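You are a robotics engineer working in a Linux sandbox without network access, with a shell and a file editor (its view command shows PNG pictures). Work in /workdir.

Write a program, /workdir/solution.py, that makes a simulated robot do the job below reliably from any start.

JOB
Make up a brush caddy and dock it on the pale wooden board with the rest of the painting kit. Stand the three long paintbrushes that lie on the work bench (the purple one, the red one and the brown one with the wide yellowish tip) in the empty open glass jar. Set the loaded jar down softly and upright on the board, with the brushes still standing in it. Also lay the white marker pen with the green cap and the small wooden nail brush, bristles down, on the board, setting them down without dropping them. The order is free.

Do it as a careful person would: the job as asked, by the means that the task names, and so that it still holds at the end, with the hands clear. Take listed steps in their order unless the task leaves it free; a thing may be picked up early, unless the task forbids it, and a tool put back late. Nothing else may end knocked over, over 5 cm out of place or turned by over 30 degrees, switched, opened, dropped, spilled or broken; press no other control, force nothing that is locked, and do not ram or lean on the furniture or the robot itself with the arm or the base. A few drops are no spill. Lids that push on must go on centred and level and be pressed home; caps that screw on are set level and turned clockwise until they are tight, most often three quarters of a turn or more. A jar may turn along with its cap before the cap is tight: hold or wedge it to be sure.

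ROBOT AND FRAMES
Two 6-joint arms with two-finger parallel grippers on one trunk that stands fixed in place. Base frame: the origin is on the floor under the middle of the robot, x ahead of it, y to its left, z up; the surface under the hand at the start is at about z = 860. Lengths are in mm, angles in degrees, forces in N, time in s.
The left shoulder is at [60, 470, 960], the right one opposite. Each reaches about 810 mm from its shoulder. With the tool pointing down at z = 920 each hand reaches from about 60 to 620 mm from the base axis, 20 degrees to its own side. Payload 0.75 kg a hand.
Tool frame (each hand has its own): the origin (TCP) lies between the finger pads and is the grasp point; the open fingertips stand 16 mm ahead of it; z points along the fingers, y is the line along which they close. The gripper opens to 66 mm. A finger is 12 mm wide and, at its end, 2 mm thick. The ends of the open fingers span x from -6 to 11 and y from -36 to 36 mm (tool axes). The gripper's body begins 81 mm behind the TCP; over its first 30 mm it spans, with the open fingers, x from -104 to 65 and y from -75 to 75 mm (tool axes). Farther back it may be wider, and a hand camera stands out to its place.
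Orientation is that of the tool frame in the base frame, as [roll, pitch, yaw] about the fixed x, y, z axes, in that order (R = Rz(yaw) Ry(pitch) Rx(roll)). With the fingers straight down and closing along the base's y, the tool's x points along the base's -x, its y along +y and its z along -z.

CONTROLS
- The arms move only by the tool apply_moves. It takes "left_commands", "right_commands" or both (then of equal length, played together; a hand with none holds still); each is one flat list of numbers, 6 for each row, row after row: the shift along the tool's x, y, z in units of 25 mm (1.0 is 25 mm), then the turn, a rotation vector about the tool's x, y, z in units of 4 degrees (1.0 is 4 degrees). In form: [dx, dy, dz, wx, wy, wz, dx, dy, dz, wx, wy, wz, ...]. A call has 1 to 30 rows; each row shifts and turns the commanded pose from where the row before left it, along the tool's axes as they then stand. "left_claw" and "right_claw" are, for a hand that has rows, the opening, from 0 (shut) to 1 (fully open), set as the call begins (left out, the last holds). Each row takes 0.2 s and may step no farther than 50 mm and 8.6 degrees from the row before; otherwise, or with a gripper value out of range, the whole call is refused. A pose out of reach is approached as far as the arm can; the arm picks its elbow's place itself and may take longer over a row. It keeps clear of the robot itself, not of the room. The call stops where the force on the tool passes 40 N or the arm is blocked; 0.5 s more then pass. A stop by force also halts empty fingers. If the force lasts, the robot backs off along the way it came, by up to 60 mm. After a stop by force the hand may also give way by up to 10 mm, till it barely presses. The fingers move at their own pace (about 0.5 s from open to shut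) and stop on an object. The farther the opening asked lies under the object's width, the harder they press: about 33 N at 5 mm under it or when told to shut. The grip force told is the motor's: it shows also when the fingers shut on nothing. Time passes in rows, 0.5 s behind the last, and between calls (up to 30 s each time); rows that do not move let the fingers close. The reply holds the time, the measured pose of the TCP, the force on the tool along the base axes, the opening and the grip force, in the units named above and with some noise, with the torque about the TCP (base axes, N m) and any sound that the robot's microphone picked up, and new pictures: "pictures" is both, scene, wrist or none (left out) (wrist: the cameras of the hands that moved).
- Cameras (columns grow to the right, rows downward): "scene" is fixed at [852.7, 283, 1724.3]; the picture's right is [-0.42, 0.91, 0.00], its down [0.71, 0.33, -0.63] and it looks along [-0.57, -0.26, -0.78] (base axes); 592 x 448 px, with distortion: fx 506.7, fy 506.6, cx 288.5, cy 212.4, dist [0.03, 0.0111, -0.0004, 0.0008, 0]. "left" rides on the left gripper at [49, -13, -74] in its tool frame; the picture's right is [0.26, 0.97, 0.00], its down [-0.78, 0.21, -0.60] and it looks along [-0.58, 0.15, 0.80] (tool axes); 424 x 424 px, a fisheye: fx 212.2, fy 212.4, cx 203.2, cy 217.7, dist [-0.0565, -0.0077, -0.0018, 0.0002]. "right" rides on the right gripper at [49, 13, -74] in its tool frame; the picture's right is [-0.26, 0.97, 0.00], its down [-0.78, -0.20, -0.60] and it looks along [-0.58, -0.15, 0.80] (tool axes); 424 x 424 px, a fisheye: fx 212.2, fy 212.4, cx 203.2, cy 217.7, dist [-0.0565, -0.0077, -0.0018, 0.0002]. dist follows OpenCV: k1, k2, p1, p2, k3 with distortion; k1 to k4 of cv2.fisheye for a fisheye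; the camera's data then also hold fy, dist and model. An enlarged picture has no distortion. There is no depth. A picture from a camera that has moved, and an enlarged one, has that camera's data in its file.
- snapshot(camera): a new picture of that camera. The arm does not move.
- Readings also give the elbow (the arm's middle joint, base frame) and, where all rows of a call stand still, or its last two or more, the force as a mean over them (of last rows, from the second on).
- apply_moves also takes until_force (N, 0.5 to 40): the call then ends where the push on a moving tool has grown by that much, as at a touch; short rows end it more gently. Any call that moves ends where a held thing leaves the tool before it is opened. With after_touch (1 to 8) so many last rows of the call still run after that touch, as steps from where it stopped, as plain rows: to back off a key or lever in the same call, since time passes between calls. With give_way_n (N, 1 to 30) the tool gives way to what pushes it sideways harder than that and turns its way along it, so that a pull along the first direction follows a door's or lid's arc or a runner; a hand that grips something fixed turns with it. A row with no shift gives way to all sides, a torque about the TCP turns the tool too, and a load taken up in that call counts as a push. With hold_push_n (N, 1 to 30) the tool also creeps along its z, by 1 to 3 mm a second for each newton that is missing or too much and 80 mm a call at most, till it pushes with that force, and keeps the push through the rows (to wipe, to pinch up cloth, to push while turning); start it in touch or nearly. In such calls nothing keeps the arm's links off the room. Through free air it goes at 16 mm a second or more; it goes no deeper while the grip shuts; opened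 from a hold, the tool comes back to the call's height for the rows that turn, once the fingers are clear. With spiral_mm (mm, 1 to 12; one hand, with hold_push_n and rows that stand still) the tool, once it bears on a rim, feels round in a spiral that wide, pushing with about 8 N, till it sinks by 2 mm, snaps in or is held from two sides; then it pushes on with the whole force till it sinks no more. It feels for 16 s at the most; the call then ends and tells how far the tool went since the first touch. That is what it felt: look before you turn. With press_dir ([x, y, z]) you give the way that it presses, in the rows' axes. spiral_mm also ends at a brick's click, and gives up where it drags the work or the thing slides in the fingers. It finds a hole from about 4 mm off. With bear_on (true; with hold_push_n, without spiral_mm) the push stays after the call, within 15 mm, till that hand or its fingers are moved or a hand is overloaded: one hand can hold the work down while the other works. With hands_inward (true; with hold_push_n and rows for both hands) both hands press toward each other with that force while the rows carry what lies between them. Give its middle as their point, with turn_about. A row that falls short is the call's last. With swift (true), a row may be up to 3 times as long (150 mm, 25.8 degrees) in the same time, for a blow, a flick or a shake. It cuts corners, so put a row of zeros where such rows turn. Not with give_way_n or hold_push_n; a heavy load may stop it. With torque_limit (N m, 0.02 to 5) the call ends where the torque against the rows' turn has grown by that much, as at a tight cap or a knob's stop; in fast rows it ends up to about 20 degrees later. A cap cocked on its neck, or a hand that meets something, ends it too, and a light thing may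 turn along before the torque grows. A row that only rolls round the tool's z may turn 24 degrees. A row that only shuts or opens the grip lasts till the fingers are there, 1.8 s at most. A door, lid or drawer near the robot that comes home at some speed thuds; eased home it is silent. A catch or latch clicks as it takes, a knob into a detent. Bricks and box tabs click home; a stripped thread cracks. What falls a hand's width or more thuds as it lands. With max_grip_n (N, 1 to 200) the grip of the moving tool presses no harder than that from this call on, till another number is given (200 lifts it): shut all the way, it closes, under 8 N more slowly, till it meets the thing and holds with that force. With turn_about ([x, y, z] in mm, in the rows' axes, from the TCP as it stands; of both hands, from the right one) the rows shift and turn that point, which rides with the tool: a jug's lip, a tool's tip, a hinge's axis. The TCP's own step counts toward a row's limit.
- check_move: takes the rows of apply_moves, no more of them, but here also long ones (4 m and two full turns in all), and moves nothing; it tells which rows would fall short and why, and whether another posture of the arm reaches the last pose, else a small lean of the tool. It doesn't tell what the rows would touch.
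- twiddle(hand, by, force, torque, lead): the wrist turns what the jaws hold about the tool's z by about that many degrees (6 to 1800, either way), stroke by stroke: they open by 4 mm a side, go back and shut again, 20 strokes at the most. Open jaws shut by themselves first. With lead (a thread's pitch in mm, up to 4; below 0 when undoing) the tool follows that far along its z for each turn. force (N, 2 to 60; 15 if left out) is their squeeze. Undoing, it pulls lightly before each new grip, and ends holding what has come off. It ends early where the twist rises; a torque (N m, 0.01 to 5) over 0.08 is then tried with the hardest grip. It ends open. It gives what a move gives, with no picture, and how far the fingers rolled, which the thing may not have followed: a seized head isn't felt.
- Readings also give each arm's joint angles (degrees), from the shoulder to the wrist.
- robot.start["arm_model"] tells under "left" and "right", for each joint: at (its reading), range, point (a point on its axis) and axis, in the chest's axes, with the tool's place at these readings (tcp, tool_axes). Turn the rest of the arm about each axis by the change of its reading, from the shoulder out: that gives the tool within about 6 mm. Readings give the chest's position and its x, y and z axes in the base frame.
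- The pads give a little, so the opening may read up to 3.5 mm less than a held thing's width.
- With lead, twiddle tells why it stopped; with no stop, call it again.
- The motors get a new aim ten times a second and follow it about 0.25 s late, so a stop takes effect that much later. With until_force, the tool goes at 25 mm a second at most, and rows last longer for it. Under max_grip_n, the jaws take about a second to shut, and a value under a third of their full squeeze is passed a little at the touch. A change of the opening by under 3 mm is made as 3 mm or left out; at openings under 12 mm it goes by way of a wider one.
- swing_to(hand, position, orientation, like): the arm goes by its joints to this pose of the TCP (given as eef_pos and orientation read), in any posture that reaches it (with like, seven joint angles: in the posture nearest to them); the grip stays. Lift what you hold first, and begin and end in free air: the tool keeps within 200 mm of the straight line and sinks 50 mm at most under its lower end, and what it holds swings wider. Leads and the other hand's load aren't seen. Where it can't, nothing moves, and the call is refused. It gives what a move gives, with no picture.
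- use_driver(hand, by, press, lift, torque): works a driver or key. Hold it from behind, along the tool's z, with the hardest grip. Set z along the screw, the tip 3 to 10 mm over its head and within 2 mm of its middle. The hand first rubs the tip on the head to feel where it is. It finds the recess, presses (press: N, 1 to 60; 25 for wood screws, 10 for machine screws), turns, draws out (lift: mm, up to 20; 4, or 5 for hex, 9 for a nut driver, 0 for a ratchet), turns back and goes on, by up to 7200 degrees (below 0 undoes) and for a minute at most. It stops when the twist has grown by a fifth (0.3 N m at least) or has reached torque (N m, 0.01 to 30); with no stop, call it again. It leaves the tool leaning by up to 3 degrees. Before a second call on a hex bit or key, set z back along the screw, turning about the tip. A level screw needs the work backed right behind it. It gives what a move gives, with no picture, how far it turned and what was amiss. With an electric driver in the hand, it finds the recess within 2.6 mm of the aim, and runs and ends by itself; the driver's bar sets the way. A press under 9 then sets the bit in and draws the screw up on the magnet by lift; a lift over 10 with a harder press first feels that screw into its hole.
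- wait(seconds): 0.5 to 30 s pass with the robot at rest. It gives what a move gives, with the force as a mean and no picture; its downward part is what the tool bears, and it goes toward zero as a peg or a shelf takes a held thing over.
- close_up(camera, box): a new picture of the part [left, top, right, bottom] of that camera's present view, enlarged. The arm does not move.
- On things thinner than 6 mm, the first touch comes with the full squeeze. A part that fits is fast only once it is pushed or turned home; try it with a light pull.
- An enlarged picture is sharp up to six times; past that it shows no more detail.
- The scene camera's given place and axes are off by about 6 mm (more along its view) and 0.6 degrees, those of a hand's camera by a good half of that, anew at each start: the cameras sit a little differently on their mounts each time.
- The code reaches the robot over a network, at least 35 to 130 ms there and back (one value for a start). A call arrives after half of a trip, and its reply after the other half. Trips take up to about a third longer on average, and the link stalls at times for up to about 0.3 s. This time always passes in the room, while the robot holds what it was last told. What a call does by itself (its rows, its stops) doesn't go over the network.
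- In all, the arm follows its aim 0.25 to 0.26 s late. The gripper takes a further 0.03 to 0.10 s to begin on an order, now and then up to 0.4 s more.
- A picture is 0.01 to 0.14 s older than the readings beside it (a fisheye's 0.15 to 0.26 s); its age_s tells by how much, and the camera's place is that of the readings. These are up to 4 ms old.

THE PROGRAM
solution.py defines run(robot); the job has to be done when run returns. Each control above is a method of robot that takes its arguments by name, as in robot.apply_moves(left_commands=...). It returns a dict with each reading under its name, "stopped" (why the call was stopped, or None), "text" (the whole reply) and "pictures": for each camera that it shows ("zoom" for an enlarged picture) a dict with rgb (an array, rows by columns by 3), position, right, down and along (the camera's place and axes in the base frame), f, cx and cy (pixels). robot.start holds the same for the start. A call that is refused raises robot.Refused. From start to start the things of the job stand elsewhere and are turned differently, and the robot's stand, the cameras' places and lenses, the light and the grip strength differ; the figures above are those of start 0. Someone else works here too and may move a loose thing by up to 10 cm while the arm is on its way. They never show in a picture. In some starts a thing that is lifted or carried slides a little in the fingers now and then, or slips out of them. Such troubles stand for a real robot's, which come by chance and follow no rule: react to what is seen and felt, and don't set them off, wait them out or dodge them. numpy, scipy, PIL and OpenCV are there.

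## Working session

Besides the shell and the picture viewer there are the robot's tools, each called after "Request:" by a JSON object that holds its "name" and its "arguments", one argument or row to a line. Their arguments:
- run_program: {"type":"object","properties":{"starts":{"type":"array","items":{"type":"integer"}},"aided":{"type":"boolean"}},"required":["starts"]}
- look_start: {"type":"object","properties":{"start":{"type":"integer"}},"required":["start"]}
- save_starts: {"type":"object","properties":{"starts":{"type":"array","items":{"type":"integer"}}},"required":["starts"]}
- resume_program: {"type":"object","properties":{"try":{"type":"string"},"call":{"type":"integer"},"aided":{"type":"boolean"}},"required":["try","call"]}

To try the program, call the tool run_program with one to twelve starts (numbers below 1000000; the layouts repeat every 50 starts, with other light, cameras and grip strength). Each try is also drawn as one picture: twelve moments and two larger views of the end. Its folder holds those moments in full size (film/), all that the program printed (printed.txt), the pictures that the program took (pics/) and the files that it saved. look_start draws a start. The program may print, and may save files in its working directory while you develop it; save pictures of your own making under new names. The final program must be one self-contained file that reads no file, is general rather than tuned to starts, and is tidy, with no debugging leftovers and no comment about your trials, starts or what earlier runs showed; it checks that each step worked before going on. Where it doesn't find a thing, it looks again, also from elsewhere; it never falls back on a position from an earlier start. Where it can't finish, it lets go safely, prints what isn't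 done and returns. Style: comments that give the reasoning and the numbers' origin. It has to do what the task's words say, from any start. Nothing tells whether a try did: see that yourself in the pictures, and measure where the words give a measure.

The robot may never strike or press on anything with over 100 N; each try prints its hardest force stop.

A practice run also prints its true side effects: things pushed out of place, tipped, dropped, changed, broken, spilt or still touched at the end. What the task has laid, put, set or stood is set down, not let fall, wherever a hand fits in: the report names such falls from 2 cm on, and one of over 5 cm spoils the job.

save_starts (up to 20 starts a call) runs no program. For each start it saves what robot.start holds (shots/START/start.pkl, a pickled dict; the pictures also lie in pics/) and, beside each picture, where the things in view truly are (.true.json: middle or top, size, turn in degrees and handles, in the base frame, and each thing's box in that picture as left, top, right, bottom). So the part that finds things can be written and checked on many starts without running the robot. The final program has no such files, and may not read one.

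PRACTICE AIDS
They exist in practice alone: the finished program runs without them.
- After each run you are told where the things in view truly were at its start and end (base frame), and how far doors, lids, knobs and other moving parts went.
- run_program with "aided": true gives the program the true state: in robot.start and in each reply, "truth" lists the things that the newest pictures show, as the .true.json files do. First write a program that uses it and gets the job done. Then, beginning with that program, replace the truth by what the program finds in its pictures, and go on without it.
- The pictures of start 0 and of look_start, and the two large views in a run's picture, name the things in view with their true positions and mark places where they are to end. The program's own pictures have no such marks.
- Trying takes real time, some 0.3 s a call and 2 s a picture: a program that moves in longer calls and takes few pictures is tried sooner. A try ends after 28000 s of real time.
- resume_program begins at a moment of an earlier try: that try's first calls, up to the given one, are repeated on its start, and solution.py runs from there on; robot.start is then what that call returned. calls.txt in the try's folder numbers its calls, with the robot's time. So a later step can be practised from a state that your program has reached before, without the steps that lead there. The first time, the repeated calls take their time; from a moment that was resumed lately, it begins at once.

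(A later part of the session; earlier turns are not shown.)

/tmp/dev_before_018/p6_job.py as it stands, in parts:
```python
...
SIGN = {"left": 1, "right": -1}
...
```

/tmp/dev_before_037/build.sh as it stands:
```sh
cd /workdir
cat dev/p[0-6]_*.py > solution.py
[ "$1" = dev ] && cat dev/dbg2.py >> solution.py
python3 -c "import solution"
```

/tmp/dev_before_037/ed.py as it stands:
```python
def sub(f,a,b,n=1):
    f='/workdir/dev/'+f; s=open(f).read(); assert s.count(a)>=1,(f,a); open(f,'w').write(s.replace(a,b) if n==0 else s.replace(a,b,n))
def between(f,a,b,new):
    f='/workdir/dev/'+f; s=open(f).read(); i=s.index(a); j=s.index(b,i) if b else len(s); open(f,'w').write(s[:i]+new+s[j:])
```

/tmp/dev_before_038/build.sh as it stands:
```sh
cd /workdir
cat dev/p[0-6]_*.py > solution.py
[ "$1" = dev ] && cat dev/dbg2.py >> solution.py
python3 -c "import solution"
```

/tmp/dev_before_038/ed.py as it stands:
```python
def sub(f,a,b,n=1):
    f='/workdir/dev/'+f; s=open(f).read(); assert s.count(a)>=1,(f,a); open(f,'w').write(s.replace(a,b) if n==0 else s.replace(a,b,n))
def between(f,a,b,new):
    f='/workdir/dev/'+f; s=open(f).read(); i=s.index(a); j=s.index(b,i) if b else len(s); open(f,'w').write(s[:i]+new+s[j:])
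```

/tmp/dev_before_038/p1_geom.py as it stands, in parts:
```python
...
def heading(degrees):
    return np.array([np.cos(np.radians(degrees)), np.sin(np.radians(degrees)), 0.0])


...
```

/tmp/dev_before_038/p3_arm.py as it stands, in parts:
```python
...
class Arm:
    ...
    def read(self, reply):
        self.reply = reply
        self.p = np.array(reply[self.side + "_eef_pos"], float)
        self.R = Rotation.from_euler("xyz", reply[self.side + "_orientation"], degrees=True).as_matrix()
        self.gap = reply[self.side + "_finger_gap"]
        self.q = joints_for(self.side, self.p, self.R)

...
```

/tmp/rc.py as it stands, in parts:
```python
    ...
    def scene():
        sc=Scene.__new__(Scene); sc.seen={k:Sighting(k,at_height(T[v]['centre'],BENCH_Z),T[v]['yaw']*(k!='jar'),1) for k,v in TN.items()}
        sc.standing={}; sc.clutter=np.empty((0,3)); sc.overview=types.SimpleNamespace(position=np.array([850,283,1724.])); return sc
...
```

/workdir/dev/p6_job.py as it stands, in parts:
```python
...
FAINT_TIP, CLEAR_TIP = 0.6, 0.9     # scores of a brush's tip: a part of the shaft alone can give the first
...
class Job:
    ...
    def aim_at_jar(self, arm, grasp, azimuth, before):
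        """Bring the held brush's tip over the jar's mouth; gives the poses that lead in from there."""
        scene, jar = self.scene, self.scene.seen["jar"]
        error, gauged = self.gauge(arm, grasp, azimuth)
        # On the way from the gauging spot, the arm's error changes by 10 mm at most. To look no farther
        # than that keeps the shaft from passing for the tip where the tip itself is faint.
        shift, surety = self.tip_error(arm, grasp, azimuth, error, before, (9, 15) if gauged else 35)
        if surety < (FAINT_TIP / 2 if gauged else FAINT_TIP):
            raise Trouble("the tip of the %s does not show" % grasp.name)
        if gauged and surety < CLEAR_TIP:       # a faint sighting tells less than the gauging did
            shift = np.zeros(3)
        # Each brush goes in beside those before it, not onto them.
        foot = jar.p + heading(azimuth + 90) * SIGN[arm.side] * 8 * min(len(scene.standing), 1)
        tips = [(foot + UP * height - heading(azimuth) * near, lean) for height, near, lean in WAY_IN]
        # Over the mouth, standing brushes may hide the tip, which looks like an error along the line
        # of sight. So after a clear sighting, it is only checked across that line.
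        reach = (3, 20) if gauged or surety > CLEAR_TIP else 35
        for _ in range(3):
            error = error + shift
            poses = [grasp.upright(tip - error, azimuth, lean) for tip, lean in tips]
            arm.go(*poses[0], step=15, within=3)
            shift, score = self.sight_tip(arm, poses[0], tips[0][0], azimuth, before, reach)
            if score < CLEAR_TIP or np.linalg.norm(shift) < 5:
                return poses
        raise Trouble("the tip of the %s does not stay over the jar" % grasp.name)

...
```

Request:
{"name": "run_program", "arguments": {
  "starts": [777,567,801,812,823,834,855,866,878,887],
  "aided": true
}}

```text
start 777: the program ran to its end; ended at 345 s after 205 calls; force stops 0; side effects: none; picture: runs/039_start777/film.png
truly, at the start (base frame, mm): purple flat brush middle [440.0, 170.0, 865.0], turned -90.0 degrees; open empty jar middle [547.0, 68.0, 903.0], turned 178.0 degrees; red flat brush middle [349.0, 207.0, 865.0], turned 70.0 degrees; wide bristle brush middle [446.0, -286.0, 865.0], turned 94.0 degrees; birch painting panel middle [368.0, -49.0, 869.0], turned -161.0 degrees; marker pen middle [277.0, 135.0, 869.0], turned 88.0 degrees; nail brush middle [304.0, -202.0, 877.0], turned 177.0 degrees; red-stained jar lid middle [597.0, -88.0, 865.0], turned 90.0 degrees; red pigment jar middle [632.0, -183.0, 917.0], turned -90.0 degrees
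truly, at the end (base frame, mm): purple flat brush middle [439.0, -54.0, 973.0], turned -17.0 degrees; open empty jar middle [416.0, -53.0, 921.0], turned 156.0 degrees; red flat brush middle [434.0, -63.0, 967.0], turned -24.0 degrees; wide bristle brush middle [424.0, -54.0, 976.0], turned 21.0 degrees; birch painting panel middle [369.0, -51.0, 869.0], turned -161.0 degrees; marker pen middle [354.0, -9.0, 887.0], turned -157.0 degrees; nail brush middle [336.0, -80.0, 895.0], turned 62.0 degrees; pestle middle [357.0, 679.0, 954.0], turned -34.0 degrees; mortar middle [386.0, 660.0, 905.0], turned -60.0 degrees; weighing dish middle [400.0, 490.0, 875.0], turned -90.0 degrees; recipe card middle [330.0, -830.0, 860.0], its own corners [[288.0, -769.0, 860.0], [296.0, -896.0, 860.0], [372.0, -891.0, 860.0], [363.0, -764.0, 860.0]], 100% lying open; porcelain muller middle [535.0, 510.0, 911.0], turned -90.0 degrees; batch stamp middle [480.0, -770.0, 899.0], turned -90.0 degrees
truly, parts that move: right hot plate heat dial turns from 210 (shut) to 0 (open) degrees: 210 at the start, 210 to 210 on the way, 210 at the end
OK calls 206 cpu 55 inset [6, 7, 12] apart [10, 22, 12] | 61 regrip 35; 66 regrip 35

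start 567: the program ran to its end; ended at 375 s after 218 calls; force stops 0; side effects: none; picture: runs/039_start567/film.png
truly, at the start (base frame, mm): purple flat brush middle [464.0, 356.0, 865.0], turned -84.0 degrees; open empty jar middle [565.0, 146.0, 903.0], turned 93.0 degrees; red flat brush middle [419.0, 185.0, 865.0], turned -176.0 degrees; wide bristle brush middle [507.0, -86.0, 865.0], turned -95.0 degrees; birch painting panel middle [352.0, 18.0, 869.0], turned -90.0 degrees; marker pen middle [307.0, 322.0, 869.0], turned 103.0 degrees; nail brush middle [375.0, -326.0, 877.0], turned -145.0 degrees; recipe card middle [380.0, -730.0, 860.0], its own corners [[338.0, -669.0, 860.0], [347.0, -796.0, 860.0], [422.0, -791.0, 860.0], [413.0, -664.0, 860.0]], 100% lying open; batch stamp middle [530.0, -670.0, 899.0], turned -90.0 degrees
truly, at the end (base frame, mm): purple flat brush middle [397.0, 69.0, 973.0], turned -2.0 degrees; open empty jar middle [373.0, 71.0, 921.0], turned 92.0 degrees; red flat brush middle [392.0, 79.0, 968.0], turned 3.0 degrees; wide bristle brush middle [392.0, 60.0, 974.0], turned 9.0 degrees; birch painting panel middle [352.0, 18.0, 869.0], turned -90.0 degrees; marker pen middle [307.0, 21.0, 887.0], turned 90.0 degrees; nail brush middle [377.0, -21.0, 895.0], turned -50.0 degrees; recipe card middle [380.0, -730.0, 860.0], its own corners [[338.0, -669.0, 860.0], [347.0, -796.0, 860.0], [422.0, -791.0, 860.0], [413.0, -664.0, 860.0]], 100% lying open; weighing dish middle [450.0, 590.0, 875.0], turned -90.0 degrees; pestle middle [407.0, 779.0, 954.0], turned -34.0 degrees; mortar middle [436.0, 760.0, 905.0], turned -60.0 degrees; batch stamp middle [530.0, -670.0, 899.0], turned -90.0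 degrees; porcelain muller middle [585.0, 610.0, 911.0], turned -90.0 degrees
OK calls 219 cpu 59 inset [10, 0, 3] apart [21, 23, 17] | 58 regrip 35; 64 regrip 35; 189 tip at [  2. -18.  14.]

start 801: the program ran to its end; ended at 332 s after 199 calls; force stops 0; side effects: none; picture: runs/039_start801/film.png
truly, at the start (base frame, mm): purple flat brush middle [452.0, 245.0, 865.0], turned 85.0 degrees; open empty jar middle [540.0, -60.0, 903.0], turned -56.0 degrees; red flat brush middle [382.0, 264.0, 865.0], turned 86.0 degrees; wide bristle brush middle [463.0, -273.0, 865.0], turned 92.0 degrees; birch painting panel middle [378.0, 19.0, 869.0], turned 0.0 degrees; marker pen middle [332.0, 220.0, 869.0], turned -82.0 degrees; nail brush middle [341.0, -208.0, 877.0], turned -148.0 degrees
truly, at the end (base frame, mm): purple flat brush middle [431.0, 7.0, 979.0], turned -20.0 degrees; open empty jar middle [420.0, 3.0, 921.0], turned -35.0 degrees; red flat brush middle [423.0, -18.0, 969.0], turned -49.0 degrees; wide bristle brush middle [440.0, 11.0, 970.0], turned 23.0 degrees; birch painting panel middle [377.0, 24.0, 869.0], turned 0.0 degrees; marker pen middle [380.0, 63.0, 887.0], turned -4.0 degrees; nail brush middle [338.0, 7.0, 895.0], turned -141.0 degrees; pestle middle [407.0, 729.0, 954.0], turned -34.0 degrees; mortar middle [436.0, 710.0, 905.0], turned -60.0 degrees; weighing dish middle [450.0, 540.0, 875.0], turned -90.0 degrees; recipe card middle [380.0, -780.0, 860.0], its own corners [[338.0, -719.0, 860.0], [347.0, -846.0, 860.0], [422.0, -841.0, 860.0], [413.0, -714.0, 860.0]], 100% lying open; batch stamp middle [530.0, -720.0, 899.0], turned -90.0 degrees
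OK calls 200 cpu 51 inset [12, 7, 11] apart [9, 14, 11] | 56 regrip 35; 63 regrip 35

start 812: the program ran to its end; ended at 338 s after 188 calls; force stops 0; side effects: none; picture: runs/039_start812/film.png
truly, at the start (base frame, mm): purple flat brush middle [473.0, 258.0, 865.0], turned -90.0 degrees; open empty jar middle [502.0, 77.0, 903.0], turned -171.0 degrees; red flat brush middle [365.0, 315.0, 865.0], turned 75.0 degrees; wide bristle brush middle [476.0, -179.0, 865.0], turned 91.0 degrees; birch painting panel middle [359.0, -13.0, 869.0], turned -85.0 degrees; marker pen middle [291.0, 263.0, 869.0], turned -94.0 degrees; nail brush middle [355.0, -179.0, 877.0], turned 157.0 degrees; red-stained jar lid middle [597.0, -37.0, 865.0], turned 90.0 degrees; red pigment jar middle [632.0, -133.0, 917.0], turned -90.0 degrees; pigment spoon middle [600.0, 225.0, 867.0], turned 5.0 degrees; weighing dish middle [400.0, 540.0, 875.0], turned -90.0 degrees; violet pigment jar middle [670.0, -58.0, 917.0], turned -90.0 degrees
truly, at the end (base frame, mm): purple flat brush middle [401.0, 41.0, 974.0], turned -4.0 degrees; open empty jar middle [378.0, 35.0, 921.0], turned -171.0 degrees; red flat brush middle [398.0, 31.0, 967.0], turned -10.0 degrees; wide bristle brush middle [389.0, 32.0, 976.0], turned 23.0 degrees; birch painting panel middle [357.0, -13.0, 869.0], turned -86.0 degrees; marker pen middle [313.0, -13.0, 887.0], turned -88.0 degrees; nail brush middle [373.0, -46.0, 895.0], turned 134.0 degrees; pestle middle [357.0, 729.0, 954.0], turned -34.0 degrees; weighing dish middle [400.0, 540.0, 875.0], turned -90.0 degrees; mortar middle [386.0, 710.0, 905.0], turned -60.0 degrees; recipe card middle [330.0, -780.0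, 860.0], its own corners [[288.0, -719.0, 860.0], [297.0, -846.0, 860.0], [372.0, -841.0, 860.0], [363.0, -714.0, 860.0]], 100% lying open; batch stamp middle [480.0, -720.0, 899.0], turned -90.0 degrees; porcelain muller middle [535.0, 560.0, 911.0], turned -90.0 degrees
OK calls 189 cpu 54 inset [9, 11, 7] apart [10, 24, 11] | ~45 nail brush [-17 -69   0]; 45 the nail brush is not where it was; ~46 nail brush [ -4 -14   0]; 59 regrip 35; 65 regrip 35

start 823: the program ran to its end; ended at 335 s after 193 calls; force stops 0; side effects: none; picture: runs/039_start823/film.png
truly, at the start (base frame, mm): purple flat brush middle [412.0, 310.0, 865.0], turned -80.0 degrees; open empty jar middle [417.0, -44.0, 903.0], turned -106.0 degrees; red flat brush middle [308.0, 248.0, 865.0], turned 68.0 degrees; wide bristle brush middle [410.0, -304.0, 865.0], turned 90.0 degrees; birch painting panel middle [262.0, -6.0, 869.0], turned -68.0 degrees; marker pen middle [218.0, 184.0, 869.0], turned -93.0 degrees; nail brush middle [352.0, -304.0, 877.0], turned -92.0 degrees; pigment spoon middle [550.0, 225.0, 867.0], turned 5.0 degrees; red pigment jar middle [582.0, -133.0, 917.0], turned -90.0 degrees; navy jar lid middle [584.0, 81.0, 865.0], turned -90.0 degrees; red-stained jar lid middle [547.0, -37.0, 865.0], turned 90.0 degrees; lilac tissue middle [549.0, -253.0, 860.0], its own corners [[527.0, -176.0, 860.0], [476.0, -284.0, 860.0], [571.0, -329.0, 860.0], [622.0, -221.0, 860.0]], 100% lying open; pencil middle [571.0, -192.0, 863.0], turned 157.0 degrees; white tissue middle [547.0, -274.0, 861.0], its own corners [[518.0, -200.0, 861.0], [477.0, -312.0, 860.0], [575.0, -348.0, 860.0], [616.0, -236.0, 862.0]], 100% lying open; granite grinding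 slab middle [565.0, 385.0, 870.0], turned -87.0 degrees; violet pigment jar middle [620.0, -58.0, 917.0], turned -90.0 degrees
truly, at the end (base frame, mm): purple flat brush middle [324.0, -38.0, 972.0], turned -4.0 degrees; open empty jar middle [300.0, -37.0, 921.0], turned -104.0 degrees; red flat brush middle [320.0, -28.0, 968.0], turned -2.0 degrees; wide bristle brush middle [319.0, -48.0, 971.0], turned -9.0 degrees; birch painting panel middle [262.0, -6.0, 869.0], turned -68.0 degrees; marker pen middle [216.0, -15.0, 887.0], turned 111.0 degrees; nail brush middle [266.0, 32.0, 895.0], turned 70.0 degrees; pestle middle [307.0, 729.0, 954.0], turned -34.0 degrees; weighing dish middle [350.0, 540.0, 875.0], turned -90.0 degrees; mortar middle [336.0, 710.0, 905.0], turned -60.0 degrees; recipe card middle [280.0, -780.0, 860.0], its own corners [[238.0, -719.0, 860.0], [247.0, -846.0, 860.0], [322.0, -841.0, 860.0], [313.0, -714.0, 860.0]], 100% lying open; porcelain muller middle [485.0, 560.0, 911.0], turned -90.0 degrees
truly, parts that move: right hot plate heat dial turns from 210 (shut) to 0 (open) degrees: 210 at the start, 210 to 210 on the way, 210 at the end
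OK calls 194 cpu 59 inset [8, 6, 8] apart [14, 27, 7] | ~44 nail brush [ 4 53  0]; 44 the nail brush is not where it was; 118 regrip 35; 123 regrip 35

start 834: the program ran to its end; ended at 319 s after 187 calls; force stops 0; side effects: none; picture: runs/039_start834/film.png
truly, at the start (base frame, mm): purple flat brush middle [418.0, 302.0, 865.0], turned 94.0 degrees; open empty jar middle [447.0, 91.0, 903.0], turned 109.0 degrees; red flat brush middle [331.0, 271.0, 865.0], turned -83.0 degrees; wide bristle brush middle [402.0, -42.0, 865.0], turned -159.0 degrees; birch painting panel middle [276.0, 94.0, 869.0], turned 0.0 degrees; marker pen middle [271.0, 300.0, 869.0], turned -79.0 degrees; nail brush middle [344.0, -167.0, 877.0], turned 62.0 degrees; granite grinding slab middle [565.0, 435.0, 870.0], turned -87.0 degrees; pigment spoon middle [550.0, 275.0, 867.0], turned 5.0 degrees; weighing dish middle [350.0, 590.0, 875.0], turned -90.0 degrees; batch stamp middle [430.0, -670.0, 899.0], turned -90.0 degrees; porcelain muller middle [485.0, 610.0, 911.0], turned -90.0 degrees; recipe card middle [280.0, -730.0, 860.0], its own corners [[238.0, -669.0, 860.0], [247.0, -796.0, 860.0], [322.0, -791.0, 860.0], [313.0, -664.0, 860.0]], 100% lying open; navy jar lid middle [584.0, 131.0, 865.0], turned -90.0 degrees; sponge middle [580.0, -670.0, 876.0]
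truly, at the end (base frame, mm): purple flat brush middle [346.0, 72.0, 973.0], turned -1.0 degrees; open empty jar middle [322.0, 71.0, 921.0], turned 109.0 degrees; red flat brush middle [341.0, 82.0, 968.0], turned 6.0 degrees; wide bristle brush middle [338.0, 68.0, 976.0], turned 34.0 degrees; birch painting panel middle [276.0, 95.0, 869.0], turned 0.0 degrees; marker pen middle [280.0, 132.0, 887.0], turned -1.0 degrees; nail brush middle [236.0, 77.0, 895.0], turned 42.0 degrees; weighing dish middle [350.0, 590.0, 875.0], turned -90.0 degrees; recipe card middle [280.0, -730.0, 860.0], its own corners [[238.0, -669.0, 860.0], [247.0, -796.0, 860.0], [322.0, -791.0, 860.0], [313.0, -664.0, 860.0]], 100% lying open; batch stamp middle [430.0, -670.0, 899.0], turned -90.0 degrees; porcelain muller middle [485.0, 610.0, 911.0], turned -90.0 degrees; ink pad middle [330.0, -900.0, 868.0], turned -90.0 degrees
truly, parts that move: right hot plate heat dial turns from 210 (shut) to 0 (open) degrees: 210 at the start, 210 to 210 on the way, 210 at the end
OK calls 188 cpu 50 inset [17, 6, 7] apart [5, 17, 15] | 54 regrip 35; 60 regrip 35

start 855: the program ran to its end; ended at 346 s after 208 calls; force stops 0; side effects: none; picture: runs/039_start855/film.png
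truly, at the start (base frame, mm): purple flat brush middle [434.0, 170.0, 865.0], turned -92.0 degrees; open empty jar middle [493.0, -35.0, 903.0], turned -17.0 degrees; red flat brush middle [393.0, 224.0, 865.0], turned 86.0 degrees; wide bristle brush middle [469.0, -391.0, 865.0], turned 109.0 degrees; birch painting panel middle [319.0, -84.0, 869.0], turned -66.0 degrees; marker pen middle [259.0, 166.0, 869.0], turned 82.0 degrees; nail brush middle [287.0, -304.0, 877.0], turned 51.0 degrees; red-stained jar lid middle [597.0, -87.0, 865.0], turned 90.0 degrees; pigment spoon middle [600.0, 175.0, 867.0], turned 5.0 degrees; red pigment jar middle [632.0, -183.0, 917.0], turned -90.0 degrees
truly, at the end (base frame, mm): purple flat brush middle [383.0, -117.0, 973.0], turned -9.0 degrees; open empty jar middle [359.0, -118.0, 921.0], turned -16.0 degrees; red flat brush middle [378.0, -107.0, 970.0], turned -9.0 degrees; wide bristle brush middle [379.0, -127.0, 970.0], turned -15.0 degrees; birch painting panel middle [319.0, -83.0, 869.0], turned -66.0 degrees; marker pen middle [282.0, -103.0, 887.0], turned 116.0 degrees; nail brush middle [326.0, -40.0, 895.0], turned -105.0 degrees; mortar middle [386.0, 660.0, 905.0], turned -60.0 degrees; weighing dish middle [400.0, 490.0, 875.0], turned -90.0 degrees; recipe card middle [330.0, -830.0, 860.0], its own corners [[288.0, -769.0, 860.0], [297.0, -896.0, 860.0], [372.0, -891.0, 860.0], [363.0, -764.0, 860.0]], 100% lying open; batch stamp middle [480.0, -770.0, 899.0], turned -90.0 degrees
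truly, parts that move: right hot plate heat dial turns from 210 (shut) to 0 (open) degrees: 210 at the start, 210 to 210 on the way, 210 at the end
OK calls 209 cpu 52 inset [11, 2, 8] apart [18, 20, 11] | 67 regrip 35; 74 regrip 35

start 866: the program ran to its end; ended at 332 s after 196 calls; force stops 0; side effects: none; picture: runs/039_start866/film.png
truly, at the start (base frame, mm): purple flat brush middle [465.0, 391.0, 865.0], turned -85.0 degrees; open empty jar middle [474.0, 17.0, 903.0], turned 165.0 degrees; red flat brush middle [348.0, 323.0, 865.0], turned -63.0 degrees; wide bristle brush middle [356.0, -148.0, 865.0], turned 0.0 degrees; birch painting panel middle [297.0, 55.0, 869.0], turned 100.0 degrees; marker pen middle [269.0, 347.0, 869.0], turned 89.0 degrees; nail brush middle [299.0, -199.0, 877.0], turned 179.0 degrees; red pigment jar middle [632.0, -83.0, 917.0], turned -90.0 degrees; red-stained jar lid middle [597.0, 12.0, 865.0], turned 90.0 degrees; pigment spoon middle [600.0, 275.0, 867.0], turned 5.0 degrees; lilac tissue middle [599.0, -203.0, 860.0], its own corners [[577.0, -126.0, 860.0], [526.0, -235.0, 860.0], [621.0, -279.0, 860.0], [672.0, -171.0, 860.0]], 100% lying open; navy jar lid middle [634.0, 131.0, 865.0], turned -90.0 degrees; white tissue middle [597.0, -224.0, 861.0], its own corners [[568.0, -150.0, 861.0], [527.0, -262.0, 860.0], [625.0, -298.0, 860.0], [666.0, -186.0, 862.0]], 100% lying open; pencil middle [621.0, -142.0, 863.0], turned 157.0 degrees
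truly, at the end (base frame, mm): purple flat brush middle [335.0, 103.0, 973.0], turned 0.0 degrees; open empty jar middle [312.0, 104.0, 921.0], turned 164.0 degrees; red flat brush middle [331.0, 113.0, 968.0], turned 2.0 degrees; wide bristle brush middle [331.0, 93.0, 973.0], turned 2.0 degrees; birch painting panel middle [297.0, 55.0, 869.0], turned 100.0 degrees; marker pen middle [255.0, 56.0, 887.0], turned 98.0 degrees; nail brush middle [320.0, 25.0, 895.0], turned -43.0 degrees; weighing dish middle [400.0, 590.0, 875.0], turned -90.0 degrees; recipe card middle [330.0, -730.0, 860.0], its own corners [[288.0, -669.0, 860.0], [296.0, -796.0, 860.0], [372.0, -791.0, 860.0], [363.0, -664.0, 860.0]], 100% lying open; pestle middle [357.0, 779.0, 954.0], turned -34.0 degrees; mortar middle [386.0, 760.0, 905.0], turned -60.0 degrees; batch stamp middle [480.0, -670.0, 899.0], turned -90.0 degrees; porcelain muller middle [535.0, 610.0, 911.0], turned -90.0 degrees; ink pad middle [380.0, -900.0, 868.0], turned -90.0 degrees
truly, parts that move: right hot plate heat dial turns from 210 (shut) to 0 (open) degrees: 210 at the start, 210 to 210 on the way, 210 at the end
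OK calls 197 cpu 50 inset [12, 9, 8] apart [12, 20, 7] | 59 regrip 35; 64 regrip 35

start 878: the program ran to its end; ended at 339 s after 203 calls; force stops 0; side effects: none; picture: runs/039_start878/film.png
truly, at the start (base frame, mm): purple flat brush middle [329.0, 196.0, 865.0], turned 83.0 degrees; open empty jar middle [485.0, 3.0, 903.0], turned 174.0 degrees; red flat brush middle [399.0, 176.0, 865.0], turned 90.0 degrees; wide bristle brush middle [398.0, -298.0, 865.0], turned 106.0 degrees; birch painting panel middle [303.0, -50.0, 869.0], turned -99.0 degrees; marker pen middle [285.0, 218.0, 869.0], turned 89.0 degrees; nail brush middle [282.0, -381.0, 877.0], turned 105.0 degrees; red pigment jar middle [632.0, -183.0, 917.0], turned -90.0 degrees; red-stained jar lid middle [597.0, -88.0, 865.0], turned 90.0 degrees; lilac tissue middle [599.0, -303.0, 860.0], its own corners [[577.0, -226.0, 860.0], [526.0, -335.0, 860.0], [621.0, -379.0, 860.0], [672.0, -271.0, 860.0]], 100% lying open; white tissue middle [597.0, -324.0, 861.0], its own corners [[568.0, -250.0, 861.0], [527.0, -362.0, 860.0], [625.0, -398.0, 860.0], [666.0, -286.0, 862.0]], 100% lying open; pencil middle [621.0, -242.0, 863.0], turned 157.0 degrees; violet pigment jar middle [670.0, -108.0, 917.0], turned -90.0 degrees; pigment spoon middle [600.0, 175.0, 867.0], turned 5.0 degrees; ochre pigment jar middle [693.0, -228.0, 918.0], turned -90.0 degrees
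truly, at the end (base frame, mm): purple flat brush middle [356.0, -11.0, 972.0], turned -10.0 degrees; open empty jar middle [333.0, -8.0, 921.0], turned 174.0 degrees; red flat brush middle [353.0, -1.0, 968.0], turned -6.0 degrees; wide bristle brush middle [341.0, -5.0, 976.0], turned 19.0 degrees; birch painting panel middle [303.0, -50.0, 869.0], turned -99.0 degrees; marker pen middle [258.0, -46.0, 887.0], turned 83.0 degrees; nail brush middle [314.0, -89.0, 895.0], turned 124.0 degrees; recipe card middle [330.0, -830.0, 860.0], its own corners [[288.0, -769.0, 860.0], [296.0, -896.0, 860.0], [372.0, -891.0, 860.0], [363.0, -764.0, 860.0]], 100% lying open; porcelain muller middle [535.0, 510.0, 911.0], turned -90.0 degrees
truly, parts that move: right hot plate heat dial turns from 210 (shut) to 0 (open) degrees: 210 at the start, 210 to 210 on the way, 210 at the end; left hot plate heat dial turns from 210 (shut) to 0 (open) degrees: 210 at the start, 210 to 210 on the way, 210 at the end
OK calls 204 cpu 50 inset [8, 7, 8] apart [11, 26, 13] | 69 regrip 35

start 887: the program ran to its end; ended at 336 s after 192 calls; force stops 0; side effects: none; picture: runs/039_start887/film.png
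truly, at the start (base frame, mm): purple flat brush middle [493.0, 196.0, 865.0], turned -91.0 degrees; open empty jar middle [504.0, -49.0, 903.0], turned -30.0 degrees; red flat brush middle [425.0, 187.0, 865.0], turned 104.0 degrees; wide bristle brush middle [455.0, -286.0, 865.0], turned -90.0 degrees; birch painting panel middle [360.0, -58.0, 869.0], turned 101.0 degrees; marker pen middle [320.0, 171.0, 869.0], turned 97.0 degrees; nail brush middle [341.0, -340.0, 877.0], turned -85.0 degrees
truly, at the end (base frame, mm): purple flat brush middle [399.0, -95.0, 978.0], turned -16.0 degrees; open empty jar middle [384.0, -98.0, 921.0], turned -30.0 degrees; red flat brush middle [404.0, -89.0, 970.0], turned -15.0 degrees; wide bristle brush middle [405.0, -100.0, 969.0], turned -5.0 degrees; birch painting panel middle [359.0, -58.0, 869.0], turned 101.0 degrees; marker pen middle [311.0, -69.0, 887.0], turned -78.0 degrees; nail brush middle [369.0, -12.0, 895.0], turned 60.0 degrees; weighing dish middle [450.0, 540.0, 875.0], turned -90.0 degrees; mortar middle [436.0, 710.0, 905.0], turned -60.0 degrees; recipe card middle [380.0, -780.0, 860.0], its own corners [[338.0, -719.0, 860.0], [346.0, -846.0, 860.0], [422.0, -841.0, 860.0], [413.0, -714.0, 860.0]], 100% lying open; batch stamp middle [530.0, -720.0, 899.0], turned -90.0 degrees
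OK calls 193 cpu 55 inset [5, 4, 12] apart [20, 23, 13] | ~21 marker pen [  9 -53   0]; 21 the marker is not where it was; 61 regrip 35; 66 regrip 35
```

```bash
cd /workdir && python3 - <<'E'
exec(open('dev/ed.py').read())
sub('p6_job.py','''        # Each brush goes in beside those before it, not onto them.
        foot = jar.p + heading(azimuth + 90) * SIGN[arm.side] * 8 * min(len(scene.standing), 1)
''','''        # A brush goes in beside those before it, not onto them, if the aim is sure enough for that.
        foot = jar.p + heading(azimuth + 90) * SIGN[arm.side] * (8 if scene.standing and surety > CLEAR_TIP else 0)
''')
E
sh dev/build.sh dev; ls -d runs/0[23]*_* | wc -l; grep -hE "Looking|STOP|SOUND" runs/02[5-9]_*/trace.txt runs/03[0-46-9]_*/trace.txt | sed -E 's/[0-9]+/N/g; s/(purple|red|brown) brush/B/; s/(left|right)/S/g' | cut -c1-130 | sort | uniq -c | sort -rn | head -30; ls -d runs/02[5-9]_* runs/03[0-46-9]_* | wc -l
```

```text
133
     14 Looking again: the marker is not where it was
     12 Looking again: the B is not where it was
      9 Looking again: the nail brush is not where it was
      7 Looking again: the jar is not where it was
      5 Looking again: the S hand cannot get to [ N. -N.  N.]
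      3 Looking again: the jar does not show between the fingers
      3 Looking again: the B lies the other way round
      2 Looking again: the fingers did not get the nail brush (opening N mm)
      2 Looking again: the S hand was stopped: the held thing S the tool
      2 Looking again: the S hand was stopped: stopped in row N (S hand): the held thing S the tool; the commanded pose is now the measure
      2    STOP N stopped in row N (S hand): the held thing S the tool; the commanded pose is now the measured one
      2    STOP N stopped in row N (S hand): the force on the tool passed its limit at N N (the readings are from after the stop); the com
      1 Looking again: the fingers did not get the B (opening N mm)
88grep: runs/02[5-9]_*/trace.txt: No such file or directory
ls: cannot access 'runs/02[5-9]_*': No such file or directory
```

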